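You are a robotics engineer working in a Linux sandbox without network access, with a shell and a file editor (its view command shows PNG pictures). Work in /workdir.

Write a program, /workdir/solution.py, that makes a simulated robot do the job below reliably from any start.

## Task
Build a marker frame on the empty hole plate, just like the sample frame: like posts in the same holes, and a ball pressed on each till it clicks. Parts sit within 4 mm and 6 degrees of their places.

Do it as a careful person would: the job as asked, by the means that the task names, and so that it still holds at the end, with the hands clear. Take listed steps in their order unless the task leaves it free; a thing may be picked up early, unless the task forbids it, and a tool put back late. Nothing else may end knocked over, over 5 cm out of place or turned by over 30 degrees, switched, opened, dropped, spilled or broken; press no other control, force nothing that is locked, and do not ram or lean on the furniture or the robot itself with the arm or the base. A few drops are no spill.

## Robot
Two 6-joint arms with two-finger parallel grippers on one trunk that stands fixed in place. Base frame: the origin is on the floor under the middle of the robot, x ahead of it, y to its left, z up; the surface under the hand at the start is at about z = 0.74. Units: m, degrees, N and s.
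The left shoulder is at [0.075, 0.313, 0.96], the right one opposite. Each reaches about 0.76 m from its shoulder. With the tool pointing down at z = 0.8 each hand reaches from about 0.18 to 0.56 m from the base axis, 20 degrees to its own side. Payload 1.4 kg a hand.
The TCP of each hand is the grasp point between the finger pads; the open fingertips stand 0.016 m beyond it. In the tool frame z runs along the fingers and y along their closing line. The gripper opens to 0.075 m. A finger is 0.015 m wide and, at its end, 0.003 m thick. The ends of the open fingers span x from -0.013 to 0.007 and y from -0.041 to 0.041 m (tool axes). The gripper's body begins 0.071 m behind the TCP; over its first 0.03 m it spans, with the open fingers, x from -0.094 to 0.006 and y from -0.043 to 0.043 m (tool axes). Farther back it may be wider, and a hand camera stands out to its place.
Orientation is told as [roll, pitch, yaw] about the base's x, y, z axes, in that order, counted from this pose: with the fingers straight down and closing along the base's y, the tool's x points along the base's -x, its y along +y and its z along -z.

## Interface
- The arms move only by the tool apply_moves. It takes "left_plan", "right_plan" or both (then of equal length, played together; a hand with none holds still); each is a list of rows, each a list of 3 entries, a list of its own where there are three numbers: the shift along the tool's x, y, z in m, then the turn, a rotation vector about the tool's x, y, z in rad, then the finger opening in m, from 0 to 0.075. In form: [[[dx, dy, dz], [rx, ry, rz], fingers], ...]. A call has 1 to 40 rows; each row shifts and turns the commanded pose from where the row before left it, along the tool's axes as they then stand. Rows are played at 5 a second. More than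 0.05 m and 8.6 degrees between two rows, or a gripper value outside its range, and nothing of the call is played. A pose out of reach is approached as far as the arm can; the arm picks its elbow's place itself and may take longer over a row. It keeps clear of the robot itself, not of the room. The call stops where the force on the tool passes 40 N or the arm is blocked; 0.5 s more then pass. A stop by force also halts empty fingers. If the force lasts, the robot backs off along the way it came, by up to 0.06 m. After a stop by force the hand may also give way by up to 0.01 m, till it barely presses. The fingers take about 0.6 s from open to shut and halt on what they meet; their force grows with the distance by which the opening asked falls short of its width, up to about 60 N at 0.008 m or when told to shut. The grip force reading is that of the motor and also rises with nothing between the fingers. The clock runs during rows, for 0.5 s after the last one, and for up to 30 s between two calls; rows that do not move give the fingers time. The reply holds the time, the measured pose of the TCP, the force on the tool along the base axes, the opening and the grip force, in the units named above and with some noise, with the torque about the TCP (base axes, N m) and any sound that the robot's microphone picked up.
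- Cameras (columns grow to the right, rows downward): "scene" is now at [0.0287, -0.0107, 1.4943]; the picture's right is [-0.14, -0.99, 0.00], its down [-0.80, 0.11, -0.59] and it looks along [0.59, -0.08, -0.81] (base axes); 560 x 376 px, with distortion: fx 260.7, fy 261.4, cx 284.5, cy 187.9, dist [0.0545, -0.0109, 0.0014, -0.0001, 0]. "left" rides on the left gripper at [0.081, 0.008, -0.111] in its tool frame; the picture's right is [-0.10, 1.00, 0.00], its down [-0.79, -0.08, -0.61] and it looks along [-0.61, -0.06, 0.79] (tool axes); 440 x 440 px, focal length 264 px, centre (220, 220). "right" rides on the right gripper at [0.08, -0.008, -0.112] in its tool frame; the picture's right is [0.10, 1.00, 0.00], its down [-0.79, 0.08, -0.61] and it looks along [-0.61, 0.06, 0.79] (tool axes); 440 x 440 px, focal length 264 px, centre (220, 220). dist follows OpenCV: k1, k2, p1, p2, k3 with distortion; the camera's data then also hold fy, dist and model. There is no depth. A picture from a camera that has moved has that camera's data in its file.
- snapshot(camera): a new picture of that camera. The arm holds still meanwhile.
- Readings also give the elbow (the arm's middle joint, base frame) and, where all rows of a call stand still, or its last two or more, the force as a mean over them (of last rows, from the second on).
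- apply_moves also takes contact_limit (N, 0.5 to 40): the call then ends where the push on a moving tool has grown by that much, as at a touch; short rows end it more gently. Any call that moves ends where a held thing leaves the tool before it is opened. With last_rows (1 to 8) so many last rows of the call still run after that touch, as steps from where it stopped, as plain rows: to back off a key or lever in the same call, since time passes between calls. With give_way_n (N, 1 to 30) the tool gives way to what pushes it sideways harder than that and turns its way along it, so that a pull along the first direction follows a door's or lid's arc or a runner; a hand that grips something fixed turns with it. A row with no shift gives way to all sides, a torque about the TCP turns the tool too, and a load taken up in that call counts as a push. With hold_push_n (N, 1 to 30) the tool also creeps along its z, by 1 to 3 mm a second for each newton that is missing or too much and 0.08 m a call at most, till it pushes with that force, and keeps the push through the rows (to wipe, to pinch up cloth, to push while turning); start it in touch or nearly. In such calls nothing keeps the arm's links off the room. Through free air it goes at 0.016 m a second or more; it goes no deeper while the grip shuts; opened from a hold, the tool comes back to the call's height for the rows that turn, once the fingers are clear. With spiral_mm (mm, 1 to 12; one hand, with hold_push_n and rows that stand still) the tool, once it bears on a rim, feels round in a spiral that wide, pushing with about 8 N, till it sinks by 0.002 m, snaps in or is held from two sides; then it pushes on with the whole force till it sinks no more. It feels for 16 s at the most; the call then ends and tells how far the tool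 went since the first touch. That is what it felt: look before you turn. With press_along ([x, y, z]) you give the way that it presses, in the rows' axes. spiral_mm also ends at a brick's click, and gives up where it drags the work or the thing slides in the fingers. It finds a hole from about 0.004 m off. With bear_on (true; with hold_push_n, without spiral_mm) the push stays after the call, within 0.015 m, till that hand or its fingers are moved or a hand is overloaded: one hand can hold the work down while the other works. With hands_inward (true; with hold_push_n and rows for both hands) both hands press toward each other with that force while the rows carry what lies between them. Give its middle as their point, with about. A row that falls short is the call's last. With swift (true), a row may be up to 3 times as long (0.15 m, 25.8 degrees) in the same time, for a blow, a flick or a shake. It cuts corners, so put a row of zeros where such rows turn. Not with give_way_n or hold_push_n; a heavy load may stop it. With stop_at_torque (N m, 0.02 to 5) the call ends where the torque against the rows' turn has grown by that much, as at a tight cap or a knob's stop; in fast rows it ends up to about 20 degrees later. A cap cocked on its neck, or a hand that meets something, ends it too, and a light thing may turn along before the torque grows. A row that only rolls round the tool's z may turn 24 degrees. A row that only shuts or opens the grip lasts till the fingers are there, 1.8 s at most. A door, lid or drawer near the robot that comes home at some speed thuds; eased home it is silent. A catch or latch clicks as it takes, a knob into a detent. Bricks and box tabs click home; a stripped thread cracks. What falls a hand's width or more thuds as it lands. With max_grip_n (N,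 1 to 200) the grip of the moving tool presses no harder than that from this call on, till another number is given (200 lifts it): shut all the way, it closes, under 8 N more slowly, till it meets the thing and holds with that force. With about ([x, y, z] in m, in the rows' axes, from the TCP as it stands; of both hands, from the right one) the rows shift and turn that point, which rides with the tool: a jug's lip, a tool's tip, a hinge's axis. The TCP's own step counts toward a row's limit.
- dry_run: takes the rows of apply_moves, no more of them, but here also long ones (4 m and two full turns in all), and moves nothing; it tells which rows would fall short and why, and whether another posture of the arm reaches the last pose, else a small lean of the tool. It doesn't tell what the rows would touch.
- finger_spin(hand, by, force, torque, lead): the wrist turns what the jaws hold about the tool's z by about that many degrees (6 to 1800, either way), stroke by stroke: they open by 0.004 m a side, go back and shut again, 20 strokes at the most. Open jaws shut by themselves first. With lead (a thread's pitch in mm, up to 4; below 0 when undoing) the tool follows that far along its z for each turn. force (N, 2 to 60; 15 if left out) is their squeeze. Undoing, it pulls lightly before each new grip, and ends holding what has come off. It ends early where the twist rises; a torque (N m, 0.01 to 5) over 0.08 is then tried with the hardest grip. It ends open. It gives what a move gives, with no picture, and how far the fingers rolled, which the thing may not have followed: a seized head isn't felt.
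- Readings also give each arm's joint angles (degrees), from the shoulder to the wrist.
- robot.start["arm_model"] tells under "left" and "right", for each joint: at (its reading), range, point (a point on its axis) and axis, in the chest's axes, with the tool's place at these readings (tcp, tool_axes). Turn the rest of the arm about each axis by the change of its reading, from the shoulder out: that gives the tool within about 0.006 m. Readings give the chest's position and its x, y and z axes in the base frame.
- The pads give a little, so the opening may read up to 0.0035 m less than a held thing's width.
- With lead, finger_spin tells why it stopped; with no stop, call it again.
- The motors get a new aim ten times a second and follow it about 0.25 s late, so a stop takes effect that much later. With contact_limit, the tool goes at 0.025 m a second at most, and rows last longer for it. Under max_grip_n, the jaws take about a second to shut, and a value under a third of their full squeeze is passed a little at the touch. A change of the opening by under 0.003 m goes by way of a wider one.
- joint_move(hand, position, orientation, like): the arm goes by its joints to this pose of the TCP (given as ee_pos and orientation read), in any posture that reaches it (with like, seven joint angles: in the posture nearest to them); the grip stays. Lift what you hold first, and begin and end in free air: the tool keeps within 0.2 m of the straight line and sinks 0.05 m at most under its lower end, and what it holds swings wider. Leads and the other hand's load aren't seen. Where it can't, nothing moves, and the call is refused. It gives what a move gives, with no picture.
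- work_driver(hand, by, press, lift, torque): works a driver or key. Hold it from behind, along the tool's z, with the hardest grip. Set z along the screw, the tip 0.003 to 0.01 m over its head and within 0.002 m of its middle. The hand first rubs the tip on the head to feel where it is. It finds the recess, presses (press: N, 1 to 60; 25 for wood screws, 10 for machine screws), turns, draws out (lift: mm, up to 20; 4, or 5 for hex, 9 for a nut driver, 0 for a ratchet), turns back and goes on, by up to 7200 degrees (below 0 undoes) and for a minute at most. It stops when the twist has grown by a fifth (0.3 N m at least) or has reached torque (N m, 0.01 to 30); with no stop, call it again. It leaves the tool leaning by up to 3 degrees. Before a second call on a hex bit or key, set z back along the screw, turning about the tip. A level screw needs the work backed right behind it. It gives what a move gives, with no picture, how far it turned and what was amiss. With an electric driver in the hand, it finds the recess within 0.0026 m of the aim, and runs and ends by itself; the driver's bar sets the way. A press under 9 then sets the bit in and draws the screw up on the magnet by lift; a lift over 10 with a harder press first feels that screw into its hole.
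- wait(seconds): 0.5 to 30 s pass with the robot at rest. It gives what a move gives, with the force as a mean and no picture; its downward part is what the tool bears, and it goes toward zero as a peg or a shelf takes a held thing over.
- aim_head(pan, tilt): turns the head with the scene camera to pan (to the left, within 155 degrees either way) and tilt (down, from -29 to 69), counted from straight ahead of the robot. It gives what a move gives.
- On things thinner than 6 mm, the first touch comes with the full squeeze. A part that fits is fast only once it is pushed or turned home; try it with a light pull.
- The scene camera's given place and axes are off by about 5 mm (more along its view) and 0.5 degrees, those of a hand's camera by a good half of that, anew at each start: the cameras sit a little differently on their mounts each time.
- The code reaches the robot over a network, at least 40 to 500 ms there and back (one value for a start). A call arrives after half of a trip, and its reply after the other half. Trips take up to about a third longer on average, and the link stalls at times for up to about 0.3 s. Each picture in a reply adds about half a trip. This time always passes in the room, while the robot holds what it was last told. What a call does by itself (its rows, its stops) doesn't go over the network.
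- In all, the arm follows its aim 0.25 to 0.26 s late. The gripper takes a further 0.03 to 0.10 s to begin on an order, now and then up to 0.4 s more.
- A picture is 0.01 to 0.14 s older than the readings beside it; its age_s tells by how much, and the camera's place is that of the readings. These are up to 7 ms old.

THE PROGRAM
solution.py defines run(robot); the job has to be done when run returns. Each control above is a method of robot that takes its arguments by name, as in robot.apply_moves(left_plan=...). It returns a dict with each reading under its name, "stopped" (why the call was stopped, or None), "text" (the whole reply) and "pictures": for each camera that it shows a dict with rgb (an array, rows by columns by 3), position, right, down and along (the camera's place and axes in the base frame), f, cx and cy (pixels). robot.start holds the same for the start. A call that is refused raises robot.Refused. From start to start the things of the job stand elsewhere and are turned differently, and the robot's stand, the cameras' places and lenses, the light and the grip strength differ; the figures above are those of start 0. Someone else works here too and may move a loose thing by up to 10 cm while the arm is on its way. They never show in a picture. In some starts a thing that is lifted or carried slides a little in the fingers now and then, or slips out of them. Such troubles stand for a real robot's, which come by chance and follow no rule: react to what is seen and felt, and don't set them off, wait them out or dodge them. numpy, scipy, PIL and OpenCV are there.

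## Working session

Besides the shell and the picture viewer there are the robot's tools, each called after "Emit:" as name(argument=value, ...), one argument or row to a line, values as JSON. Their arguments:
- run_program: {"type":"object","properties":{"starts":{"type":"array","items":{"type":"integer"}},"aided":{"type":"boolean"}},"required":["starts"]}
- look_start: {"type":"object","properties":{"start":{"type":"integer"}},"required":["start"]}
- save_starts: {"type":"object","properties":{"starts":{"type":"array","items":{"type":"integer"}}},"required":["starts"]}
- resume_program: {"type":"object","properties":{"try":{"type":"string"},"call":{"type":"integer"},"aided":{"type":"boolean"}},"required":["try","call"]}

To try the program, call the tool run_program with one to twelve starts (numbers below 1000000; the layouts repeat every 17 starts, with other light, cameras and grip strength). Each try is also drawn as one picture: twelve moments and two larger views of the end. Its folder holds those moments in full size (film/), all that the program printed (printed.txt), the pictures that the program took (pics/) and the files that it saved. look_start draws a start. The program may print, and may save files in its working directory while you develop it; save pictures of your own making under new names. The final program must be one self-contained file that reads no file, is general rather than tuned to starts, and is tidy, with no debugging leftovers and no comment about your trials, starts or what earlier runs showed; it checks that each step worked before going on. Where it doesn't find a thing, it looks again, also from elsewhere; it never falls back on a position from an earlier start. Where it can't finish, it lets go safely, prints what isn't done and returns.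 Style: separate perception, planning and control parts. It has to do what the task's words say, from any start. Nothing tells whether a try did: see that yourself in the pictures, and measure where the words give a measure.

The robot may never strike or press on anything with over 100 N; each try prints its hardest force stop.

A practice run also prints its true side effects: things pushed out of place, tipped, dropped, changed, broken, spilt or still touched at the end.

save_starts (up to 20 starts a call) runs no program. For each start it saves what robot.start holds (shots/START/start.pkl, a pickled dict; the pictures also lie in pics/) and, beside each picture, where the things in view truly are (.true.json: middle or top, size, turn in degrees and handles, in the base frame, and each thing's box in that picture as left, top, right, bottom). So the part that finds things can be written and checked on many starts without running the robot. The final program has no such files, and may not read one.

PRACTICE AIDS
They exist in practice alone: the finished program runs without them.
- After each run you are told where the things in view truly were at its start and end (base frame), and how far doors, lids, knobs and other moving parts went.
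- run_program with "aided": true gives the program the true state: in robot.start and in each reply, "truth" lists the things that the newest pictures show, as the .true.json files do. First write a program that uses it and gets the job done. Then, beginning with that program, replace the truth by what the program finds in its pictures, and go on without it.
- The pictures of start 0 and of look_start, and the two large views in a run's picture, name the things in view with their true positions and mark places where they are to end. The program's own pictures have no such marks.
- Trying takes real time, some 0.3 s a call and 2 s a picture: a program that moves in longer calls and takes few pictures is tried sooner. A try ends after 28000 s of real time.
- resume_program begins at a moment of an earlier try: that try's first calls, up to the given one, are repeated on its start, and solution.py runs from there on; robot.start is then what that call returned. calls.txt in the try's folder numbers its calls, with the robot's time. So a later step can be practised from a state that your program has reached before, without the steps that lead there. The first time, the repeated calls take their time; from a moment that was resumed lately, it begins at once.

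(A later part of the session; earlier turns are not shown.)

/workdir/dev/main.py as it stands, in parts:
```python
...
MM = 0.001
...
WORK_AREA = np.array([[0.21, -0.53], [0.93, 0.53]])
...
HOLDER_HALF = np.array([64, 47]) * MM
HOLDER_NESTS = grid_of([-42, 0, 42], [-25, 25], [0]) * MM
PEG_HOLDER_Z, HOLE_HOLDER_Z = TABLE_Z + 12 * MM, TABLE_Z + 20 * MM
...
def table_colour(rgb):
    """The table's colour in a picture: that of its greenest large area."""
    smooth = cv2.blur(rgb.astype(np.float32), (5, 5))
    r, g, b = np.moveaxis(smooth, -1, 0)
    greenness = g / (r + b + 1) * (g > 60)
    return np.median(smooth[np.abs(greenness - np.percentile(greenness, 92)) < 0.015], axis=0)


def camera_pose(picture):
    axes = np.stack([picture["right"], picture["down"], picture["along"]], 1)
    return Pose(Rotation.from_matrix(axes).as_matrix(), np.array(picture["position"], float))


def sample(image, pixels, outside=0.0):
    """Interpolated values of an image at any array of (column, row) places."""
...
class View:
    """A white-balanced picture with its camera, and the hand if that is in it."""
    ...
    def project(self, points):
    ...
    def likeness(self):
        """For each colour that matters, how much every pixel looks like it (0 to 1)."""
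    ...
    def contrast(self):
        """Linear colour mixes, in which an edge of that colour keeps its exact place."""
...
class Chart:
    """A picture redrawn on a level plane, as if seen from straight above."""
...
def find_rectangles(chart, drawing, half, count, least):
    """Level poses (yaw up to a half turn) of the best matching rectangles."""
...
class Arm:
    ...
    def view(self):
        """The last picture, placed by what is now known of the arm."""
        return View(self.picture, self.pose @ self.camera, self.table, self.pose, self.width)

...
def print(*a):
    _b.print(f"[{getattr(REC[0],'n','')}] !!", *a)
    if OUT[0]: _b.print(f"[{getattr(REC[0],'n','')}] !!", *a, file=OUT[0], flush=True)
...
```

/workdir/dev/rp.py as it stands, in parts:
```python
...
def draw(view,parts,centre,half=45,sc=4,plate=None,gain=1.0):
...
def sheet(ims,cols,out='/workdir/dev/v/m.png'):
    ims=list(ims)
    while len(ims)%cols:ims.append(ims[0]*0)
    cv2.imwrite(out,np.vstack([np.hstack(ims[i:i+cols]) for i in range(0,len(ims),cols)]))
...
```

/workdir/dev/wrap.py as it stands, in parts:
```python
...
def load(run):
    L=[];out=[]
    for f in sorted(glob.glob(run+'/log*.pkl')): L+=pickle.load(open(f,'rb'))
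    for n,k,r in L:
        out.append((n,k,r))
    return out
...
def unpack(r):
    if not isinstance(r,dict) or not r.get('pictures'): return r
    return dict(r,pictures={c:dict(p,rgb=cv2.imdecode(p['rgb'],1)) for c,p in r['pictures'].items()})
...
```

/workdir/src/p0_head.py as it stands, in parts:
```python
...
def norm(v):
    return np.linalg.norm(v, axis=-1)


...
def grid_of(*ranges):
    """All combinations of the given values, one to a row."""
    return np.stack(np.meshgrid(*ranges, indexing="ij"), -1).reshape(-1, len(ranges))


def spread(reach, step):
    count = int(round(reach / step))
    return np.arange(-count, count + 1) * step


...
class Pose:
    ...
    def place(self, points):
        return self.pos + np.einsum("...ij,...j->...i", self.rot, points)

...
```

```bash
cd /workdir; sed -n 201,600p src/p5_job.py; cat dev/dbg.py dev/stub_main.py dev/wrap.py dev/n.sh dev/rp.py dev/harvest.py
```

```text
            shares, part = shares[~np.isnan(shares)], slot.on(self.layout.plate)
            note(None, "inspect", str(slot), shares)  # dbg
            if len(shares) and shares.max() < 0.3:
                self.update(filled=self.layout.filled - {slot})
            elif len(shares) and np.median(shares) > 0.55 and slot not in self.layout.filled:
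                if slot.kind is BALL:
                    self.replace_part(None, replace(part, origin=part.at(4 * MM)))
                else:
                    self.fill(slot)

    def fill(self, slot):
        self.update(filled=self.layout.filled | {slot})
        for part in self.layout.loose:
            if same_part(part, slot.on(self.layout.plate), 10 * MM):
                self.replace_part(part, None)


# =============================================================================
# The job: handling one part
# =============================================================================

PAD = np.array([0, 0, 8]) * MM


class Fitter:
    """Takes parts, and mounts them or puts them down, with one arm."""

    def __init__(self, arm, scout):
        self.arm, self.scout = arm, scout

    @property
    def layout(self):
        return self.scout.layout

    def pick(self, move):
        """Take the part.  Returns False if it turns out to lie otherwise than was planned for."""
        arm, grip, kind = self.arm, move.grip, move.part.kind
        goal = tool_poses(grip, move.part, move.spin)
        arm.travel(goal.shifted(LOOK_LIFT * UP), self.layout.blocks(), pick_opening(kind) + 6 * MM)
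        far_view = arm.look()
        found = study_part(far_view, move.part, self.layout.support, self.layout.mounted(), self.layout.plates)
        self.scout.replace_part(move.part, found)
        if found is None:
            self.scout.ghosts.append(move.part)
            raise Setback(f"the {kind.name} is not where it was")
        if angle_between(found.axis, move.part.axis) > 15 * DEG or norm(found.middle - move.part.middle) > 12 * MM:
            return False

        goal = nearest_pose(grip, found, goal) if found.upright else level_grip(grip, found, goal)
        arm.go_straight(goal.shifted(1 * MM * UP))
        heights = (-2.5 * MM, 3 * MM) if found.upright else (-1 * MM, 2 * MM)
        self.scout.replace_part(found, None)
        for _ in range(4):
            view = arm.look()
            part, agreement = measure_resting(view, found)
            note(arm, "at", agreement, part, (pinpoint(far_view.eye, found.origin, view.eye, part.origin) - part.origin) / MM)  # dbg
            if agreement < 0.2:
                raise Setback(f"the {kind.name} has moved")
            part = replace(part, origin=pinpoint(far_view.eye, found.origin, view.eye, part.origin))
            place = goal.place(PAD) + part.middle - found.middle
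            if arm.steer(PAD, place, heights, np.array([0, 0, 0, 2, 1.1, 0]) * MM):
                break
        held = part.moved(arm.pose.inverse())
        arm.rest(0.0)
        if not arm.holds(kind):
            raise Setback(f"the fingers missed the {kind.name}")
        arm.held = Part(kind, held.origin * [1, 0, 1], unit(held.axis * [1, kind is BALL, 1]))
        arm.errand = move.slot
        note(arm, "gripped", held.origin / MM, grip.origin / MM)  # dbg
        arm.rise(22 * MM, 6 * MM)
        return True

    def measure_held(self, tip_height=None):
        """Refit the held part in the last picture, keeping its tip's depth unless its height is given."""
        arm = self.arm
        view, guess = arm.view(), arm.held.moved(arm.pose)
        part = refit_held(view, guess) if arm.holds(guess.kind) else None
        if part is None:
            raise Setback(f"the {guess.kind.name} has slipped")
        ray = unit(part.tip - view.eye)
        if tip_height is None:
            tip = view.eye + ray * dot(guess.tip - view.eye, ray)
        else:
            tip = view.at_height(part.tip, tip_height)
        held = replace(guess, origin=guess.origin + tip - guess.tip).moved(arm.pose.inverse())
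        note(arm, "held", (held.origin - arm.held.origin) / MM, "size cue z", (part.tip - tip)[Z] / MM, "view", angle_between(ray, -UP) / DEG)  # dbg
        arm.held = held

    def sight_slot(self, slot):
        """Look at the slot and the held part; returns the part as it would sit there."""
        plate = self.scout.sight_plate(self.arm, 2)
        self.measure_held()
        if slot.kind is BALL:
            post = find_post(self.arm.view(), slot.base.on(plate or self.layout.plate), (0.3 if plate else 2) * MM)
            if post is None:
                raise Setback(f"the {slot.base} does not show")
            return Part(BALL, post.at(slot.post.body + BALL.below))
        if plate is None:
            raise Setback("the plate is not where it was")
        return slot.on(plate)

    def offset(self, slot):
        """Look where the held part is, counted from its home."""
        home = self.sight_slot(slot).tip
        note(self.arm, "gap", (self.arm.pose.place(self.arm.held.tip) - home) / MM)  # dbg
        return self.arm.pose.place(self.arm.held.tip) - home

    def line_up(self, slot):
        """Bring the held part's tip over the hole or stud; returns where it has to enter."""
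        arm, stroke = self.arm, slot.kind.stroke
        target = self.sight_slot(slot)
        arm.go_straight(nearest_pose(arm.held, target, arm.pose).shifted((stroke + 8 * MM) * UP), step=6 * MM)
        for _ in range(8):
            mouth = self.sight_slot(slot).tip + stroke * UP
            if arm.steer(arm.held.tip, mouth, (3 * MM, 13 * MM), 0.8 * MM):
                break
        note_truth(arm, slot)  # dbg
        return mouth

    def enter(self, slot):
        """Line the held part up and lower it.  If it lands on the rim, that shows its true length."""
        arm, kind = self.arm, slot.kind
        entered = kind.stroke - (1.7 * MM if kind is BALL else 3.5 * MM)
        mouth = self.line_up(slot)
        tip = arm.held.tip
        arm.dip(tip, arm.course(tip, mouth)[1][SHOULDER_JOINT] + 13 * MM, learn=False)
        note(arm, "dipped", (arm.pose.place(tip) - mouth) / MM)  # dbg
        offset = self.offset(slot)
        if offset[Z] >= entered:
            arm.push(tip, -5 * UP)
            note(arm, "pushed", 5, (arm.pose.place(tip) - mouth) / MM)  # dbg
            arm.rest()
            offset = self.offset(slot)
        if arm.clicked:
            return True
        if offset[Z] < entered:
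            if norm(offset[:2]) > 5 * MM or (kind is BALL and offset[Z] < -1.5 * MM):
                raise Setback(f"the {slot} has gone past its place")
            return True
        note_truth(arm, slot)  # dbg
        self.measure_held(arm.pose.place(arm.held.tip)[Z] - offset[Z] + kind.stroke)
        arm.rise(12 * MM, 6 * MM)
        return False

    def click_home(self, slot):
        """Push a ball that is on its stud, harder and harder, till it clicks."""
        arm = self.arm
        start = arm.pose.place(arm.held.tip)
        for force in (9, 14, 18, 22):
            if arm.clicked or norm(arm.pose.place(arm.held.tip) - start) > (8 + 0.5 * force) * MM:
                break
            arm.push(arm.held.tip, -force * UP)
            note(arm, "pushed", force, (arm.pose.place(arm.held.tip) - start) / MM)  # dbg
        arm.rest()
        return arm.clicked

    def press_home(self, slot):
        """Push an entered post down to its shoulder."""
        arm, home = self.arm, slot.on(self.layout.plate).tip
        arm.go_straight(arm.pose.shifted((home - arm.pose.place(arm.held.tip)) * UP), step=4 * MM, learn=False)
        for force in (4, 9):
            arm.push(arm.held.tip, -force * UP)
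            note(arm, "pushed", force, (arm.pose.place(arm.held.tip) - home) / MM)  # dbg
            arm.rest()
            if self.offset(slot)[Z] < 2.5 * MM:
                return True
        return False

    def mount(self, slot):
        """Put the held part in its slot, and keep hold of it."""
        arm = self.arm
        arm.clicked = False
        stance = mount_stance(arm.model, arm.held, slot, self.layout)
        if stance.cost >= IMPOSSIBLE:
            raise Setback(f"the {slot} is out of reach with this grip")
        goal = tool_poses(arm.held, slot.on(self.layout.plate), stance.spin)
        arm.travel(goal.shifted((slot.kind.stroke + 24 * MM) * UP), self.layout.blocks())
        finish = self.click_home if slot.kind is BALL else self.press_home
        for _ in range(5):
            if self.enter(slot):
                if finish(slot):
                    note_truth(arm, slot)  # dbg
                    return
                arm.rise(slot.kind.stroke + 8 * MM, 6 * MM)
        raise Setback(f"the {slot} does not go on")

    def finish(self, pull):
        """Let go of the mounted part, after shifting the plate by it if a pull is given."""
        arm, scout = self.arm, self.scout
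        tip, arm.held = arm.held.tip, None
        if pull is not None:
            arm.drag(pull)
            scout.calibration.place_plate(self.layout.plate.shifted(pull), 5 * MM, 5 * DEG)
            scout.update(plate=scout.calibration.plate)
            arm.push(tip, -4 * UP)
        self.let_go()

    def set_down(self):
        """Put the held part on a free spot of the table, from which it can go to a slot."""
        arm = self.arm
        part, spin = choose_spot(self.scout.calibration.models, arm.side, arm.held, self.layout, arm.errand)
        if part is None:
            raise Setback(f"there is no spot for the {arm.held.kind.name}")
        note(arm, "SET DOWN", part)  # dbg
        arm.travel(tool_poses(arm.held, part, spin).shifted(20 * MM * UP), self.layout.blocks())
        arm.look()
        self.measure_held()
        for depth in np.arange(4, 20, 5) * MM:
            goal = nearest_pose(arm.held, part, arm.pose).shifted(-depth * UP)
            arm.go_straight(goal, step=3 * MM, learn=False)
            note(arm, "down", (arm.pose.place(arm.held.origin) - part.origin) / MM)  # dbg
            if (arm.pose.pos - goal.pos)[Z] > 2 * MM:
                break
        self.scout.replace_part(None, part)

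    def put_away(self):
        """Set down what is held, if anything is, and let go of it in any case."""
        if self.arm.held is not None:
            try:
                self.set_down()
            finally:
                self.let_go()

    def let_go(self):
        arm = self.arm
        arm.rest()
        arm.rest(arm.opening or min(arm.width + 22 * MM, FULL_OPENING))
        arm.held = None
        arm.rise(45 * MM)

    def back_off(self):
        """Get clear after a setback, keeping the part if the fingers still have it."""
        arm = self.arm
        if arm.held is not None and arm.holds(arm.held.kind):
            arm.rest()
            arm.rise(40 * MM)
        elif norm(arm.pose.pos - park_pose(arm.side).pos) > 30 * MM:
            self.let_go()
        else:
            arm.held = None


# =============================================================================
# The job: the whole frame
# =============================================================================

MOST_MOVES = 45
DOUBTFUL_COST = 45


class Job:
    def __init__(self, robot):
        self.scout = Scout(robot)
        self.failures = (Setback, robot.Refused)
        self.troubles = []
        self.searched = False    # the hands have searched the table since the last part went on
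        self.doubtful = False    # a failed step may have changed the frame
        self.plate_home = None   # where the plate stood before it was first pulled

    def next_move(self):
        """Posts go first, then balls.  Where no part is found, the hands' cameras search."""
        for stage in (POSTS, [BALL]):
            while True:
                layout = self.scout.layout
                slots = [slot for slot in layout.missing
                         if slot.kind in stage and (slot.kind is not BALL or slot.base in layout.filled)]
                if not slots:
                    break
                pulled = 0.0 if self.plate_home is None else norm(layout.plate.pos - self.plate_home)
                pull = choose_pull(layout, LONGEST_PULL - pulled) if stage is POSTS else None
                handles = [slot for slot in slots if pull is not None and pulls_straight(layout, slot, pull)]
                move = choose_move(self.scout.calibration.models, layout, handles or slots, self.troubles)
                if move is not None and (move.cost < DOUBTFUL_COST or self.searched):
                    return move, pull if handles else None
                if self.searched:
                    break
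                self.searched = True
                self.scout.search()
        return None, None

    def deliver(self, fitter, move):
        """Mount the held part, a second time if the plate was moved; returns whether it is on."""
        arm = fitter.arm
        for _ in range(2):
            try:
                fitter.mount(move.slot)
                return True
            except self.failures as setback:
                if arm.clicked and move.part.kind is BALL:
                    return True
                print(setback)
                fitter.back_off()
                self.scout.park(arm)
                if arm.held is None or not self.scout.follow_plate():
                    break
        self.troubles.append(Trouble(move.slot.on(fitter.layout.plate).origin, arm.side, move.grip))
        self.doubtful = True
        return False

    def carry_out(self, move, pull):
        scout = self.scout
        fitter = Fitter(scout.arms[move.side], scout)
        try:
            taken = fitter.pick(move)
        except self.failures:
            self.troubles.append(Trouble(move.part.origin, move.side, move.grip))
            raise
        if taken and move.direct and self.deliver(fitter, move):
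            scout.fill(move.slot)
            self.searched = False
            if pull is not None and self.plate_home is None:
                self.plate_home = scout.layout.plate.pos
            fitter.finish(pull)
        fitter.put_away()
        scout.park(fitter.arm)

    def free_hands(self):
        """Put down whatever is held, and take both hands away from the table."""
        for arm in self.scout.arms.values():
            fitter = Fitter(arm, self.scout)
            for step in (fitter.back_off, fitter.put_away, partial(self.scout.park, arm)):
                try:
                    step()
                except self.failures as setback:
                    print(setback)

    def step(self):
        """Do what is next; returns whether there was anything to do."""
        scout = self.scout
        if not scout.prepared:
            scout.prepare()
        scout.follow_plate()
        move, pull = (None, None) if self.doubtful else self.next_move()
        if move is not None:
            note(None, "MOVE", move.side, move.part, str(move.slot), tilt_of(move.grip) / DEG, move.cost, move.direct, pull)  # dbg
            self.carry_out(move, pull)
            return True
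        filled, doubtful, self.doubtful = scout.layout.filled, self.doubtful, False
        scout.inspect()
        return doubtful or scout.layout.filled != filled

    def work(self):
        for _ in range(MOST_MOVES):
            try:
                if not self.step():
                    return
            except self.failures as setback:
                print(setback)
                self.free_hands()


def run(robot):
    job = Job(robot)
    job.work()
    layout = job.scout.layout
    if layout is None:
        print("Not done: the whole frame.")
    elif layout.missing:
        print("Not done: " + ", ".join(map(str, layout.missing)) + ".")
    else:
        print("The frame is complete.")


# ---- development only
np.set_printoptions(precision=2, suppress=True, linewidth=220)
REC = [None]
import sys as _sys, builtins as _b
OUT = [None]
def print(*a):
    _b.print(f"[{getattr(REC[0],'n','')}] !!", *a)
    if OUT[0]: _b.print(f"[{getattr(REC[0],'n','')}] !!", *a, file=OUT[0], flush=True)
def _fmt(a):
    if isinstance(a, Part): return f"{a.kind.name[0]}@{np.round(a.origin*1000,1)}" + ("" if a.tilt < 0.01 else f"ax{a.axis}")
    if isinstance(a, (float, np.floating)): return f"{a:.2f}"
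    return str(a)
def note(arm, tag, *a):
    R = REC[0]; x = ""
    if R is None: return
    if arm is not None:
        r = arm.reply
        if tag in ('dipped', 'sunk', 'pushed', 'gripped', 'gap', 'down'): x = f" F={np.round(arm.force)} w={arm.width*1000:.1f} {r.get('heard') or ''}"
    _b.print(f"[{getattr(R,'n','')}]{'' if arm is None else arm.name[0]} {tag}", *map(_fmt, a), x, file=OUT[0] or _sys.stdout, flush=True)
def note_truth(arm, slot):
    T = getattr(REC[0], 'truth', None)
    if not T: return
    p = arm.held.moved(arm.pose).middle
    note(None, "      truth", [(t['name'][:6], t['centre'], t['tilt']) for t in T if t['name'] == 'hole plate' or (t['name'].endswith(('post', 'ball')) and norm(np.array(t['centre'][:2]) - p[:2]) < 0.02)], "thought", np.round(p, 4).tolist())
import sys,shutil,importlib.util; sys.path.insert(0,'/workdir/dev')
import wrap
def run(robot):
    shutil.copy('/workdir/dev/main.py','main_used.py')
    import main
    R=main.REC[0]=wrap.Rec(robot); main.OUT[0]=open('notes.txt','w')
    try: main.run(R)
    finally: R.save()
import pickle,glob,cv2,os,numpy as np
class Refused(Exception): pass
def load(run):
    L=[];out=[]
    for f in sorted(glob.glob(run+'/log*.pkl')): L+=pickle.load(open(f,'rb'))
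    for n,k,r in L:
        out.append((n,k,r))
    return out
def pack(r):
    if not isinstance(r,dict) or not r.get('pictures'): return r
    return dict(r,pictures={c:dict(p,rgb=cv2.imencode('.png',p['rgb'],[cv2.IMWRITE_PNG_COMPRESSION,1])[1]) for c,p in r['pictures'].items()})
def unpack(r):
    if not isinstance(r,dict) or not r.get('pictures'): return r
    return dict(r,pictures={c:dict(p,rgb=cv2.imdecode(p['rgb'],1)) for c,p in r['pictures'].items()})
class End(BaseException): pass
class Rec:
    """Records calls; replays the first `upto` calls of an earlier log."""
    def __init__(S,robot,run=None,upto=None):
        S.robot=robot;S.Refused=robot.Refused if robot else Refused
        S.old=load(run) if run else []
        if upto is not None:S.old=S.old[:upto+1]
        S.start=unpack(S.old[0][2]) if S.old else robot.start
        S.log=[('start',{},pack(dict(S.start)))];S.truth=None
    @property
    def n(S): return len(S.log)-1
    def __getattr__(S,name):
        def f(**k):
            if len(S.log)<len(S.old):
                n,k0,r=S.old[len(S.log)]
                if n!=name: raise End(f'replay diverged at {len(S.log)}: {n} vs {name}')
                S.log.append((n,k0,r));r=unpack(r)
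                if isinstance(r,str): raise S.Refused(r)
            else:
                if S.robot is None: raise End('end of log')
                try: r=getattr(S.robot,name)(**k)
                except S.Refused as e:
                    S.log.append((name,k,str(e)));raise
                S.log.append((name,k,pack(r)))
            if r.get('truth') is not None:S.truth=r['truth']
            return r
        return f
    def save(S):
        for i in range(0,len(S.log),120): pickle.dump(S.log[i:i+120],open('log%02d.pkl'%(i//120),'wb'))
#!/bin/bash
# n.sh RUN from to [exclude-regex]
awk -v a=$2 -v b=$3 '{n=substr($1,2)+0; if(n>=a&&n<=b)print}' /workdir/runs/$1/notes.txt | grep -Ev "holder|${4:-survey}" | cut -c1-${W:-150}
"""Replay a run offline with current code, collecting views and fits."""
import sys,glob,io,contextlib;sys.path.insert(0,'/workdir/dev')
import main,wrap
from main import *
np.set_printoptions(precision=2,suppress=True,linewidth=200)
def rundir(r): return sorted(glob.glob(f'/workdir/runs/{r}*'))[0]
def draw(view,parts,centre,half=45,sc=4,plate=None,gain=1.0):
    c=view.project(centre).round().astype(int)
    M=np.array([[-sc,0,(half+c[0])*sc],[0,-sc,(half+c[1])*sc]],float)
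    if view.tool is None: M=np.array([[sc,0,(half-c[0])*sc],[0,sc,(half-c[1])*sc]],float)
    im=cv2.warpAffine(np.clip(view.rgb[...,::-1]*150*gain,0,255).astype(np.uint8),M,(2*half*sc,)*2,flags=cv2.INTER_CUBIC)
    def pts(P,col):
        for u in view.project(P)@M[:,:2].T+M[:,2]: cv2.circle(im,tuple(int(x) for x in np.clip(u*16,-1e6,1e6)),16,col,-1,cv2.LINE_AA,4)
    for p,col in zip(parts,[(0,255,0),(255,0,255),(255,255,0)]*9):
        for piece in outline(view.eye,p,dot(view.eye-p.origin,p.axis)): pts(piece[1],col)
        if p.kind is not BALL: pts(arc(p.tip,4*MM,*across(p.axis),np.arange(12)*30*DEG)[0],col)
    if plate is not None: pts(plate.place((HOLES[:,None]+heading(np.arange(12)*30*DEG)*RING_RADIUS).reshape(-1,3)),(0,0,255))
    return im
def sheet(ims,cols,out='/workdir/dev/v/m.png'):
    ims=list(ims)
    while len(ims)%cols:ims.append(ims[0]*0)
    cv2.imwrite(out,np.vstack([np.hstack(ims[i:i+cols]) for i in range(0,len(ims),cols)]))
import pickle
KIND={k.name:k for k in POSTS+(BALL,)}
def fancy(x):
    if isinstance(x,tuple) and x and isinstance(x[0],str):
        if x[0]=='Pose':return Pose(*x[1:])
        if x[0]=='Part':return Part(KIND[x[1]],*x[2:])
        if x[0]=='Slot':return Slot(KIND[x[1]],x[2],KIND[x[3]])
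        if x[0]=='Layout':
            a=[fancy(y) for y in x[1:]];return Layout(a[0],a[1],tuple(a[2]),frozenset(a[3]),*map(tuple,a[4:]))
    return [fancy(y) for y in x] if isinstance(x,list) else x
def views(pattern,keep=lambda e:True):
    for f in sorted(glob.glob(f'/workdir/runs/{pattern}/views*.pkl')):
        for e in pickle.load(open(f,'rb')):
            e=dict(e,run=f.split('/')[-2],args=fancy(e['args']),result=fancy(e['result']),layout=fancy(e['layout']))
            if keep(e):
                p,c,t,tool,o=e['view'];e['view']=View(wrap.unpack(p)['pictures']['p'],fancy(c),t,fancy(tool),o);yield e
def true_part(e,part):
    T=[t for t in e['truth'] or [] if t['name'].endswith(part.kind.name)]
    t=min(T,key=lambda t:norm(np.array(t['centre'][:2])-part.middle[:2]),default=None)
    return t if t and norm(np.array(t['centre'][:2])-part.middle[:2])<0.03 else None
print=__import__('builtins').print
"""Replay runs with the code that they used; keep the views of chosen perception calls in runs/X/views.pkl."""
import sys,glob,importlib.util,pickle,io,contextlib,numpy as np,cv2
sys.path.insert(0,'/workdir/dev');import wrap
cv2.setNumThreads(1)
def plain(x):
    n=type(x).__name__
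    if n=='Pose':return ('Pose',x.rot,x.pos)
    if n=='Part':return ('Part',x.kind.name,x.origin,x.axis)
    if n=='Slot':return ('Slot',x.kind.name,x.hole,x.post.name)
    if n=='Layout':return ('Layout',*[plain(getattr(x,f)) for f in ('plate','sample','slots','filled','loose','holders','clutter')])
    if isinstance(x,(tuple,list,frozenset)):return [plain(y) for y in x]
    return x
def harvest(run):
    run=sorted(glob.glob(f'/workdir/runs/{run}'))[0]
    spec=importlib.util.spec_from_file_location('used',run+'/main_used.py');M=importlib.util.module_from_spec(spec);sys.modules['used']=M;spec.loader.exec_module(M)
    R=M.REC[0]=wrap.Rec(None,run);M.OUT[0]=open('/dev/null','w');out=[];S=[None]
    init=M.Scout.__init__
    def i2(s,*a):init(s,*a);S[0]=s
    M.Scout.__init__=i2
    vinit=M.View.__init__
    def v2(s,picture,camera,table,tool=None,opening=None):
        vinit(s,picture,camera,table,tool,opening);s.src=(wrap.pack({'pictures':{'p':picture}}),plain(camera),table,plain(tool),opening)
    M.View.__init__=v2
    depth=[0]
    def hook(name):
        f=getattr(M,name)
        def g(view,*a,**k):
            depth[0]+=1
            try:r=f(view,*a,**k)
            finally:depth[0]-=1
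            if not depth[0]:out.append(dict(n=R.n,name=name,view=view.src,args=[plain(x) for x in a if type(x).__name__ in('Part','Pose','int')],result=plain(r) if name!='track_plate' else None,truth=R.truth,layout=plain(S[0].layout),caller=sys._getframe(1).f_code.co_name))
            return r
        setattr(M,name,g)
    for n in ('study_part','measure_resting','fit_part','find_loose_parts','refit_held','find_post'):
        if hasattr(M,n):hook(n)
    with contextlib.redirect_stdout(io.StringIO()):
        try:M.run(R)
        except wrap.End as e:sys.stderr.write(f'{run} {e}\n')
    for i in range(0,len(out),100):pickle.dump(out[i:i+100],open(run+'/views%02d.pkl'%(i//100),'wb'))
    return len(out)
if __name__=='__main__':
    from multiprocessing import Pool
    with Pool(2,maxtasksperchild=1) as p:print(p.map(harvest,sys.argv[1:],1))
```

```bash
cd /workdir; pgrep -af harvest; cat /tmp/harvest.out; ls runs/019_*/views* | awk -F/ '{print $2}' | uniq -c; for s in 18 20 23 24 27 32; do echo == $s; grep '!!' runs/019_start$s/notes.txt | cut -c1-120 | uniq -f1 | head -30; done
```

```text
== 18
[302] !! the long post at C3 does not go on
[532] !! there is no spot for the ball
[675] !! the right arm was stopped: out of reach
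[710] !! the ball is not where it was
[750] !! Not done: ball at B2.
== 20
[302] !! the left arm was stopped: stopped in row 12 (left hand): the arm was blocked; the commanded pose is now the mea
[404] !! the ball at C3 does not go on
[440] !! the ball is not where it was
[460] !! the left arm was stopped: stopped in row 10 (left hand): the arm was blocked; the commanded pose is now the mea
[503] !! the short post at A1 does not show
[547] !! the right arm was stopped: out of reach
[557] !! the left arm was stopped: out of reach
[567] !! the right arm was stopped: out of reach
[592] !! the right arm finds no way
[601] !! the left arm was stopped: out of reach
[611] !! the right arm was stopped: out of reach
[621] !! the left arm was stopped: out of reach
[631] !! the right arm was stopped: out of reach
[938] !! Not done: short post at A1, ball at A1, ball at A3, ball at C3.
== 23
[274] !! the ball has moved
[436] !! the ball at B2 has gone past its place
[512] !! the long post at A3 does not show
[576] !! the ball is not where it was
[587] !! the right arm was stopped: out of reach
[598] !! the ball is not where it was
[786] !! Not done: long post at A3, ball at A3.
== 24
[353] !! the left arm finds no way
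[373] !! Not done: ball at A1.
== 27
[105] !! the short post has slipped
[272] !! the right arm was stopped: out of reach
[350] !! the right arm was stopped: stopped in row 14 (right hand): the held thing left the tool; the commanded pose is 
[558] !! the fingers missed the ball
[602] !! the right arm finds no way
[622] !! Not done: ball at D1, ball at D3.
== 32
[74] !! the short post has slipped
[464] !! the ball is not where it was
[739] !! Not done: ball at A3.ls: cannot access 'runs/019_*/views*': No such file or directory
```

```bash
cd /workdir; W=170 bash dev/n.sh 019_start22 118 215 "survey|refit|plate "
```

```text
[118]l steer [8.68 0.09 0.14] 
[119]l held [-0.01  0.01 -0.  ] size cue z 1.91 view 36.55 
[119]l steer [ 8.82 -0.06 -0.46] 
[119]       truth [('hole p', [0.531, 0.088, 0.75], 0), ('medium', [0.536, 0.109, 0.803], 1)] thought [0.5402, 0.1086, 0.8054] 
[120]l dipped [ -0.51   0.16 -13.9 ]  F=[ 2. -1. -0.] w=11.3 
[121]l held [-0.06  0.06 -0.02] size cue z 1.66 view 35.05 
[121]l gap [-0.24  0.08  1.42]  F=[ 2. -1. -0.] w=11.3 
[123]l pushed 4 [-1.24  0.22 -1.99]  F=[-3.  1.  7.] w=11.3 
[125]l held [-0.31 -0.06 -0.12] size cue z 1.45 view 35.24 
[125]l gap [ 0.16 -0.15 -0.23]  F=[0. 0. 1.] w=11.3 
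[125]       truth [('hole p', [0.531, 0.088, 0.75], 0), ('medium', [0.533, 0.109, 0.779], 1)] thought [0.538, 0.1088, 0.7816] 
[131] MOVE 1 l@[483.3 276.6 755. ] long post at C3 30.00 1.51 True None 
[133] study 1.10 1.00 l@[479.2 274.8 755. ] 
[133] study 1.00 0.36 l@[525.2 294.9 758.5]ax[-0.92 -0.4   0.  ] 
[135]l at 1.00 l@[481.  275.3 755. ] [-0.73 -0.36  0.76] 
[135]l steer [ 1.52 -2.35 -1.23] 
[136]l steer [ 1.18 -0.29 -0.95] 
[137]l at 0.95 l@[481.2 276.1 755. ] [-0.93 -0.47  0.97] 
[137]l steer [ 0.95 -0.66 -0.26] 
[138]l gripped [25.19 -0.02 50.6 ] [25.    0.   49.84]  F=[ 1.  1. -0.] w=11.2 
[141]l held [ 0.11 -0.22  0.02] size cue z 1.66 view 43.38 
[143]l held [ 0.08 -0.03  0.02] size cue z 1.81 view 43.52 
[143]l steer [ 8.89 -3.95  0.5 ] 
[144]l steer [9.03 0.05 1.53] 
[145]l steer [ 9.09 -0.08  0.73] 
[146]l held [-0.02  0.06 -0.  ] size cue z 1.56 view 44.27 
[146]l steer [ 9.1  -0.01 -0.71] 
[146]       truth [('hole p', [0.531, 0.088, 0.75], 0), ('long p', [0.586, 0.065, 0.816], 1)] thought [0.5937, 0.0635, 0.8147] 
[147]l dipped [-0.31  1.76 -4.95]  F=[-3.  1.  1.] w=11.2 
[148]l held [ 0.   -0.04 -0.  ] size cue z 1.61 view 42.95 
[148]l gap [-0.54  1.04 10.65]  F=[-3.  1.  1.] w=11.2 
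[150]l pushed 4 [-1.24  1.72  8.39]  F=[-1.  1.  8.] w=11.2 
[152]l held [-0.03 -0.   -0.01] size cue z 1.74 view 43.21 
[152]l gap [ 0.13  0.84 10.68]  F=[ 1. -0. -0.] w=11.2 
[153]l pushed 9 [-2.48  1.12  7.19]  F=[-2.  0. 11.] w=11.2 
[155]l held [ 0.07 -0.04  0.02] size cue z 1.69 view 43.16 
[155]l gap [ 0.18  0.79 10.69]  F=[-3.  1. -2.] w=11.2 
[157]l held [-0.06  0.   -0.01] size cue z 1.68 view 42.82 
[159]l held [ 0.02 -0.05  0.  ] size cue z 1.78 view 43.25 
[159]l steer [ 6.22 -3.81  1.09] 
[160]l steer [ 6.4  -1.14  0.52] 
[161]l steer [ 6.26 -1.02  0.48] 
[162]l steer [6.53 0.7  0.59] 
[163]l held [-0.01  0.04 -0.  ] size cue z 1.73 view 44.10 
[163]l steer [6.5  0.92 0.29] 
[164]l steer [6.55 0.95 0.69] 
[165]l steer [ 6.67 -2.64  1.28] 
[166]l steer [ 6.7   0.34 -0.11] 
[167]l held [ 0.01 -0.04 -0.  ] size cue z 1.82 view 44.02 
[167]l steer [ 6.64  0.28 -1.26] 
[168]l steer [6.44 0.33 0.63] 
[169]l held [0.02 0.01 0.01] size cue z 1.65 view 43.95 
[169]l steer [6.6  0.25 0.38] 
[169]       truth [('hole p', [0.531, 0.088, 0.75], 0), ('long p', [0.585, 0.064, 0.814], 0)] thought [0.593, 0.0629, 0.8124] 
[170]l STOPPED stopped in row 4 (left hand): the force on the tool passed its limit at 40 N (the readings are from after the stop); the commanded pose is now the measured
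[170]l dipped [-1.6  -0.12 -5.02]  F=[-1.  1.  2.] w=11.2 
[171]l held [-0.01 -0.05 -0.01] size cue z 1.90 view 42.87 
[171]l gap [-1.21  0.12 10.56]  F=[-1.  1.  2.] w=11.2 
[174]l pushed 4 [-1.92  0.2   8.64]  F=[ 1. -1.  9.] w=11.2 
[176]l held [ 0.06 -0.01  0.02] size cue z 1.81 view 43.08 
[176]l gap [-0.38 -0.26 10.5 ]  F=[ 1. -1.  3.] w=11.2 
[177]l pushed 9 [-2.65  0.52  7.29]  F=[ 0. -0. 13.] w=11.2 
[179]l held [ 0.01 -0.05  0.  ] size cue z 2.03 view 43.10 
[179]l gap [-0.24 -0.36 10.51]  F=[0. 1. 2.] w=11.2 
[181]l held [-0.04  0.04 -0.01] size cue z 1.70 view 42.75 
[183]l held [0.02 0.   0.  ] size cue z 1.74 view 42.95 
[183]l steer [ 7.45 -5.7   0.33] 
[184]l steer [ 7.43 -1.48  0.75] 
[185]l steer [ 7.81 -0.79  0.34] 
[186]l held [-0.    0.02  0.  ] size cue z 1.76 view 43.85 
[186]l steer [ 7.69 -0.72  0.31] 
[186]       truth [('hole p', [0.531, 0.088, 0.75], 0), ('long p', [0.585, 0.065, 0.815], 0)] thought [0.5927, 0.0632, 0.8131] 
[187]l STOPPED stopped in row 4 (left hand): the force on the tool passed its limit at 40 N (the readings are from after the stop); the commanded pose is now the measured
[187]l dipped [-2.06  0.19 -5.08]  F=[-1.  0.  1.] w=11.2 
[188]l held [-0.11 -0.01 -0.03] size cue z 1.22 view 42.68 
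[188]l gap [-1.84  0.53 10.45]  F=[-1.  0.  1.] w=11.2 
[191]l pushed 4 [-1.4   0.18  8.32]  F=[-1.  0.  7.] w=11.2 
[193]l held [ 0.02 -0.04  0.  ] size cue z 1.19 view 43.08 
[193]l gap [-0.13 -0.26 10.45]  F=[-0. -1.  1.] w=11.2 
[194]l pushed 9 [-2.44  0.1   7.09]  F=[-3.  2. 11.] w=11.2 
[196]l held [ 0.01 -0.01  0.  ] size cue z 1.16 view 43.03 
[196]l gap [ 0.06 -0.34 10.44]  F=[-1.  1.  1.] w=11.2 
[198]l held [0.06 0.02 0.02] size cue z 1.77 view 42.72 
[200]l held [-0.05 -0.05 -0.02] size cue z 1.05 view 43.25 
[200]l steer [ 7.34 -3.95  1.13] 
[201]l steer [ 6.85 -0.4   0.1 ] 
[202]l held [-0.02  0.06 -0.  ] size cue z 0.98 view 43.92 
[202]l steer [ 6.93  0.02 -0.28] 
[202]       truth [('hole p', [0.531, 0.088, 0.75], 0), ('long p', [0.585, 0.065, 0.814], 0)] thought [0.5934, 0.0635, 0.8126] 
[203]l dipped [-1.41  0.63 -5.21]  F=[-1. -2.  2.] w=11.2 
[204]l held [ 0.07 -0.06  0.01] size cue z 2.05 view 42.75 
[204]l gap [-1.19  0.82 10.32]  F=[-1. -2.  2.] w=11.2 
[206]l pushed 4 [0.43 0.16 8.27]  F=[ 1. -1.  9.] w=11.2 
[208]l held [-0.01  0.01 -0.  ] size cue z 1.25 view 43.42 
[208]l gap [ 1.83 -0.52 10.29]  F=[-0. -0.  2.] w=11.2 
[209]l pushed 9 [-0.71 -0.15  7.06]  F=[-1. -1. 12.] w=11.2 
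[211]l held [ 0.11 -0.03  0.03] size cue z 1.91 view 43.40 
[211]l gap [ 1.96 -0.56 10.23]  F=[-1.  0. -0.] w=11.2 
[213]l held [-0.12  0.05 -0.03] size cue z 1.77 view 43.02 
[215]l held [-0.06 -0.05 -0.02] size cue z 1.06 view 43.01 
[215]l steer [ 4.66 -4.26  0.17] 
```

```bash
cd /workdir; cat > dev/tr.py <<'E'
import sys;sys.path.insert(0,'/workdir/dev');import wrap,glob
L=wrap.load(sorted(glob.glob('/workdir/runs/'+sys.argv[1]))[0])
for n in map(int,sys.argv[2].split(',')):
    while not(isinstance(L[n][2],dict) and L[n][2].get('truth')):n-=1
    print(n,L[n][0])
    for t in L[n][2]['truth']:
        if len(sys.argv)<4 or any(a in t['name'] for a in sys.argv[3:]):print('  ',t['name'],t.get('centre') or t.get('top'),t.get('tilt'),t.get('yaw',t.get('turn')),t.get('size'))
E
python dev/tr.py 019_start22 130 post holder; grep -n "survey" runs/019_start22/notes.txt | sed -n 3,6p | cut -c1-400; W=170 bash dev/n.sh 019_start18 236 256 "survey|refit|plate |steer"; python dev/tr.py 019_start18 236 post holder
```

```text
130 joint_move
   short post [0.656, 0.112, 0.765] 0 112.0 [0.013, 0.013, 0.05]
   short post [0.492, 0.006, 0.77] 0 107.0 [0.013, 0.013, 0.05]
   medium post [0.533, 0.109, 0.779] 0 -128.0 [0.013, 0.013, 0.068]
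   medium post [0.591, 0.014, 0.779] 0 -78.0 [0.013, 0.013, 0.068]
   long post [0.472, 0.274, 0.788] 0 -108.0 [0.013, 0.013, 0.086]
   long post [0.485, 0.314, 0.788] 0 -108.0 [0.013, 0.013, 0.086]
   post holder [0.461, 0.321, 0.75] 0 -108.0 [0.128, 0.094, 0.02]
   ball holder [0.434, -0.17, 0.748] 0 -82.0 [0.128, 0.094, 0.017]
20:[52] survey 2 s@[491.7 417.9 755. ] s@[664.9 114.8 755. ] m@[500.5 352.  760. ] m@[440.5 327.  760. ] l@[492.5 315.  760. ] l@[483. 276. 760.] b@[423.5  90.5 760. ] b@[ 500. -278.  760.] b@[413.5 -34.5 760. ] b@[ 444.5 -232.   760. ] b@[ 622.  -196.5  760. ] b@[ 638.  -151.5  760. ] b@[ 601. -533.  760.] b@[ 642. -533.  760.] b@[ 679.  -531.5  760. ] b@[ 757.5 -531.5  760. ] b@[478.1   7.2 780.
56:[80] survey 2 s@[491.7 419.4 755. ] s@[665.4 115.3 755. ] m@[442.5 328.  760. ] l@[492.5 315.  760. ] l@[483. 276. 760.] b@[423.5  92.  760. ] b@[ 500. -278.  760.] b@[413.5 -34.5 760. ] b@[ 444.5 -233.5  760. ] b@[ 622.  -196.5  760. ] b@[ 638.  -151.5  760. ] b@[ 600. -533.  760.] b@[ 714.5 -531.5  760. ] b@[ 757.5 -531.5  760. ] b@[ 887.5 -530.   760. ] b@[478.1   7.2 780. ] 
88:[105] survey 2 s@[665.4 115.3 755. ] m@[442.  327.5 760. ] l@[492.5 315.  760. ] l@[483. 276. 760.] b@[424.  92. 760.] b@[ 500. -278.  760.] b@[413.5 -34.5 760. ] b@[ 444.5 -233.5  760. ] b@[ 622. -196.  760.] b@[ 636.5 -151.5  760. ] b@[ 601. -533.  760.] b@[ 642.5 -533.   760. ] b@[ 719.  -531.5  760. ] b@[ 887. -530.  760.] 
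122:[131] survey 2 s@[664.9 114.8 755. ] l@[495.9 317.4 755. ] l@[483.3 276.6 755. ] b@[423.5  90.5 760. ] b@[ 500. -278.  760.] b@[412.  -35.5 760. ] b@[ 622. -196.  760.] b@[ 638. -152.  760.] b@[ 444.5 -233.5  760. ] b@[ 599.5 -533.   760. ] b@[ 668.  -531.5  760. ] b@[ 707.5 -531.5  760. ] b@[ 747.5 -530.   760. ] b@[ 790.5 -530.   760. ] b@[ 837. -530.  760.] b@[ 881.5 -528.5  760. ] 
[236]l dipped [-1.64  2.55 -5.78]  F=[-1.  0.  3.] w=11.6 
[237]l held [-0.12  0.12 -0.04] size cue z 3.89 view 32.77 
[237]l gap [-1.5   2.06  9.63]  F=[-1.  0.  3.] w=11.6 
[239]l pushed 4 [-2.63  2.    7.48]  F=[0. 1. 7.] w=11.5 
[241]l held [ 0.02 -0.04  0.01] size cue z 3.94 view 32.80 
[241]l gap [-1.21  1.83  9.67]  F=[-2.  1. -1.] w=11.5 
[242]l pushed 9 [-3.22  1.94  6.42]  F=[-1. -0. 12.] w=11.5 
[244]l held [0.02 0.04 0.01] size cue z 3.95 view 32.81 
[244]l gap [-1.16  1.81  9.61]  F=[-1.  0.  2.] w=11.5 
[246]l held [-0.07 -0.07 -0.03] size cue z 4.15 view 32.43 
[248]l held [0.01 0.03 0.01] size cue z 4.16 view 34.00 
[251]l held [ 0.05 -0.09  0.01] size cue z 3.85 view 34.71 
[251]       truth [('hole p', [0.435, -0.064, 0.75], 0), ('long p', [0.426, -0.003, 0.815], 1)] thought [0.4225, -0.006, 0.8128] 
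[252]l STOPPED stopped in row 4 (left hand): the force on the tool passed its limit at 40 N (the readings are from after the stop); the commanded pose is now the measured
[252]l dipped [-1.37  1.61 -5.72]  F=[0. 0. 1.] w=11.5 
[253]l held [-0.26  0.02 -0.09] size cue z 4.01 view 33.10 
[253]l gap [-1.47  1.16  9.58]  F=[0. 0. 1.] w=11.5 
[256]l pushed 4 [-1.57  2.44  7.6 ]  F=[-0. -0.  8.] w=11.5 
236 apply_moves
   short post [0.406, -0.144, 0.77] 0 -123.0 [0.013, 0.013, 0.05]
   short post [0.526, -0.054, 0.77] 0 18.0 [0.013, 0.013, 0.05]
   medium post [0.416, -0.074, 0.779] 0 -125.0 [0.013, 0.013, 0.068]
   medium post [0.466, 0.026, 0.779] 0 -41.0 [0.013, 0.013, 0.068]
   long post [0.346, -0.064, 0.788] 0 -90.0 [0.013, 0.013, 0.086]
   long post [0.423, 0.0, 0.803] 1 -111.0 [0.013, 0.013, 0.086]
   post holder [0.523, 0.187, 0.75] 0 -79.0 [0.128, 0.094, 0.02]
   ball holder [0.509, -0.293, 0.748] 0 -96.0 [0.128, 0.094, 0.017]
```

```bash
cd /workdir; grep -E "MOVE|study|gripped" runs/019_start18/notes.txt | awk '{n=substr($1,2)+0; if(n>140&&n<235)print}' | cut -c1-150;  grep -E "MOVE|study|gripped|!!" runs/019_start26/notes.txt | awk '{n=substr($1,2)+0; if(n>130&&n<420)print}' | cut -c1-150; python dev/tr.py 019_start18 60 post holder; python dev/tr.py 019_start26 60 post holder; ls runs/019_*/views* | awk -F/ '{print $2}' | uniq -c
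```

```text
[147] MOVE 1 m@[495.  184.5 760. ] medium post at B2 15.00 0.04 True None 
[149] study 1.10 1.00 m@[492.7 182.4 760. ] 
[149] study 0.84 0.37 m@[487.6 183.4 766.5]ax[ 0.97 -0.22  0.  ] 
[154]l gripped [ 9.92 -0.57 37.64] [ 9.25  0.   37.05]  F=[-0. -0. -0.] w=11.6 
[177] MOVE 1 l@[558.  152.5 760. ] long post at A3 15.00 0.52 True None 
[179] study 1.05 0.97 l@[551.3 149.7 760. ] 
[179] study 0.79 0.28 l@[544.3 157.1 766.5]ax[ 0.68 -0.73  0.  ] 
[186]l gripped [12.47  0.1  54.66] [13.91  0.   54.43]  F=[-0. -0.  2.] w=11.7 
[206] MOVE 1 l@[545.3 193.4 755. ] long post at C3 15.00 0.03 True None 
[208] study 1.04 0.95 l@[545.2 190.1 755. ] 
[208] study 0.76 0.36 l@[585.4 175.8 758.5]ax[-0.94  0.35  0.  ] 
[211]l gripped [12.8  -0.05 53.9 ] [13.91  0.   54.43]  F=[ 1. -0.  1.] w=11.5 
[134] MOVE 1 l@[571.5 260.  760. ] long post at C3 20.00 0.84 True None 
[136] study 1.06 0.95 l@[564.2 257.7 760. ] 
[136] study 0.83 0.23 l@[592.4 212.7 766.5]ax[-0.53  0.85 -0.  ] 
[141]l gripped [18.67  0.39 54.07] [17.73  0.   53.23]  F=[-0.  0. -0.] w=11.3 
[161] MOVE 1 m@[564.8 301.6 755. ] medium post at D3 15.00 0.04 True None 
[163] study 1.07 1.00 m@[562.8 298.7 755. ] 
[163] study 0.81 0.34 m@[559.1 298.6 758.5]ax[ 1.   -0.03 -0.  ] 
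[168]l gripped [10.21  0.43 38.57] [ 9.25  0.   37.05]  F=[-0.  1.  0.] w=11.7 
[268] !! the medium post at D3 does not go on
[296] MOVE 1 l@[582.5 220.5 755. ] long post at A3 20.00 0.21 True None 
[298] study 1.09 0.97 l@[570.7 214.9 755. ] 
[298] study 0.82 0.28 l@[560.8 217.1 758.5]ax[ 0.97 -0.24  0.  ] 
[301] MOVE 1 l@[570.7 214.9 755. ] long post at A3 20.00 0.21 True None 
[303] study 1.08 0.97 l@[570.  216.4 755. ] 
[303] study 0.87 0.26 l@[622.2 207.8 758.5]ax[-0.99  0.16  0.  ] 
[308]l gripped [15.5  -0.38 52.86] [17.73  0.   53.23]  F=[1. 0. 0.] w=11.5 
[395] !! the long post at A3 does not go on
60 apply_moves
   short post [0.339, 0.226, 0.765] 0 -83.0 [0.013, 0.013, 0.05]
   short post [0.695, 0.077, 0.765] 0 48.0 [0.013, 0.013, 0.05]
   medium post [0.499, 0.182, 0.779] 0 -79.0 [0.013, 0.013, 0.068]
   medium post [0.54, 0.232, 0.779] 0 -79.0 [0.013, 0.013, 0.068]
   long post [0.555, 0.15, 0.788] 0 -79.0 [0.013, 0.013, 0.086]
   long post [0.548, 0.191, 0.788] 0 -79.0 [0.013, 0.013, 0.086]
   post holder [0.523, 0.186, 0.75] 0 -79.0 [0.128, 0.094, 0.02]
   ball holder [0.509, -0.293, 0.748] 0 -96.0 [0.128, 0.094, 0.017]
60 apply_moves
   short post [0.657, 0.291, 0.765] 0 -54.0 [0.013, 0.013, 0.05]
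   short post [0.688, 0.189, 0.784] 1 110.0 [0.013, 0.013, 0.05]
   medium post [0.515, 0.251, 0.779] 0 -85.0 [0.013, 0.013, 0.068]
   medium post [0.561, 0.297, 0.779] 0 -85.0 [0.013, 0.013, 0.068]
   long post [0.568, 0.213, 0.788] 0 -85.0 [0.013, 0.013, 0.086]
   long post [0.564, 0.255, 0.788] 0 -85.0 [0.013, 0.013, 0.086]
   post holder [0.54, 0.253, 0.75] 0 -85.0 [0.128, 0.094, 0.02]
   ball holder [0.513, -0.161, 0.748] 0 -114.0 [0.128, 0.094, 0.017]
      2 019_start17
```

```bash
cd /workdir; cat > dev/t_hold.py <<'E'
import sys;sys.path.insert(0,'/workdir/dev')
from rp import *
ims=[]
for run in sorted(glob.glob('/workdir/runs/019_*')):
    L=wrap.load(run);s=''
    for n,(name,k,r) in enumerate(L):
        if name=='snapshot' and k['camera']=='scene' and n>50 and n<400:
            p=wrap.unpack(r)['pictures']['scene'];view=View(p,camera_pose(p),table_colour(p['rgb']))
            T=[t for t in r['truth'] if t['name']=='post holder']
            if not T: s+=' -';continue
            c=np.array(T[0]['centre']);c[2]=0.76
            chart = Chart(view, *WORK_AREA, 3 * MM, PEG_HOLDER_Z)
            around = grid_of(*[spread(8 * MM, 2 * MM)] * 2, [0])
            o=' none'
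            for pose in find_rectangles(chart, chart.draw(view.likeness["beige"]), HOLDER_HALF, 2, 0.45):
                light = sample(view.contrast["white"], view.project(pose.place(HOLDER_NESTS[:, None] + around)))
                v=np.median(light.min(1))/np.median(light)
                if norm((pose.pos-c)[:2])<0.03:o=' %.2f'%v;bad=v>0.55
                else: s+='(%.2f)'%v
            s+=o
            if (o==' none' or bad) and len(ims)<12 and s.count('*')<2: ims.append(draw(view,[],c,40,4));s+='*'
    print(run[-7:],s)
sheet(ims,4)
E
python dev/t_hold.py
```

```text
start17 (0.91) 0.33(0.91) 0.32(0.91) 0.36(0.90) 0.37(0.91) 0.41(0.90) 0.41(0.91) 0.41(0.91) 0.40(0.91) 0.40(0.91) 0.40(0.91) 0.40(0.91) 0.40(0.91) 0.40
start18 (0.90) 0.37(0.90) 0.38(0.90) 0.37(0.90) 0.47(0.90) 0.47(0.90) 0.55*(0.90) 0.57*(0.90) 0.56(0.90) 0.56(0.89) 0.56(0.90) 0.56
start20 (0.86) 0.30(0.85) 0.30(0.86) 0.32(0.86) 0.36(0.85) 0.35(0.85) 0.35(0.85) 0.37(0.85) 0.38(0.85) 0.37(0.86) 0.37(0.85) 0.38(0.84) 0.37
start21 (0.92) 0.34(0.92) 0.34(0.92) 0.33(0.91) 0.33(0.92) 0.33(0.92) 0.33(0.92) 0.33(0.92) 0.33(0.91) 0.33(0.91) 0.33(0.91) 0.33(0.91) 0.33(0.91) 0.33(0.91) 0.34(0.92) 0.33(0.91) 0.34(0.92) 0.34(0.92) 0.33(0.91) 0.34(0.92) 0.34(0.92) 0.33(0.92) 0.34(0.92) 0.33(0.91) 0.34(0.92) 0.34(0.91) 0.34(0.91) 0.34(0.92) 0.35(0.92) 0.34(0.91) 0.33(0.91) 0.33(0.92) 0.33(0.91) 0.34(0.91) 0.33(0.92) 0.34(0.91) 0.35(0.91) 0.33(0.92) 0.34(0.91) 0.33(0.91) 0.33(0.91) 0.33(0.91) 0.33(0.91) 0.33(0.92) 0.34(0.92) 0.34(0.91) 0.34
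start22 (0.95) 0.30(0.94) 0.30(0.94) 0.44(0.94) 0.44(0.94) 0.57*(0.94) 0.56*(0.94) 0.56(0.95) 0.56(0.94) 0.56(0.94) 0.56(0.94) 0.57
start23 (0.83) 0.25(0.83) 0.27(0.82) 0.25(0.83) 0.26(0.82) 0.26(0.82) 0.26(0.84) 0.27(0.83) 0.32(0.82) 0.32(0.85) 0.32(0.85) 0.32
start24 (0.83) 0.30(0.84) 0.29(0.84) 0.39(0.84) 0.40(0.84) 0.39(0.84) 0.43(0.83) 0.41(0.84) 0.41(0.84) 0.41(0.84) 0.41(0.84) 0.41(0.84) 0.40(0.84) 0.41(0.83) 0.41(0.83) 0.41
start25 (0.65) 0.20(0.66) 0.20(0.65) 0.20(0.66) 0.20(0.66) 0.21(0.65) 0.15(0.66) 0.15(0.65) 0.18(0.65) 0.16(0.67) 0.15(0.66) 0.15(0.66) 0.18(0.65) 0.15(0.66) 0.15
start26 (0.89) 0.37(0.89) 0.36(0.88) 0.34(0.88) 0.46(0.88) 0.45(0.89) 0.57*(0.88) 0.57*(0.90) 0.58(0.88) 0.57(0.88) 0.57
start27 (0.89) 0.31(0.88) 0.31(0.89) 0.40(0.89) 0.41(0.89) 0.40(0.88) 0.40(0.89) 0.40(0.88) 0.40(0.89) 0.40(0.89) 0.45(0.89) 0.42(0.89) 0.40(0.89) 0.40(0.89) 0.42(0.89) 0.40(0.89) 0.40(0.89) 0.42(0.89) 0.42
start29 (0.65) 0.23(0.65) 0.24(0.65) 0.20(0.65) 0.17(0.64) 0.12(0.65) 0.11(0.65) 0.11(0.65) 0.10(0.64) 0.10(0.65) 0.10(0.64) 0.10(0.64) 0.10(0.65) 0.10(0.64) 0.10
start32 (0.94) 0.33(0.94) 0.33(0.94) 0.33(0.94) 0.33(0.94) 0.33(0.94) 0.35(0.94) 0.40(0.94) 0.39(0.94) 0.40(0.94) 0.39(0.94) 0.43(0.94) 0.43(0.94) 0.43(0.94) 0.42(0.94) 0.43(0.93) 0.43
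```

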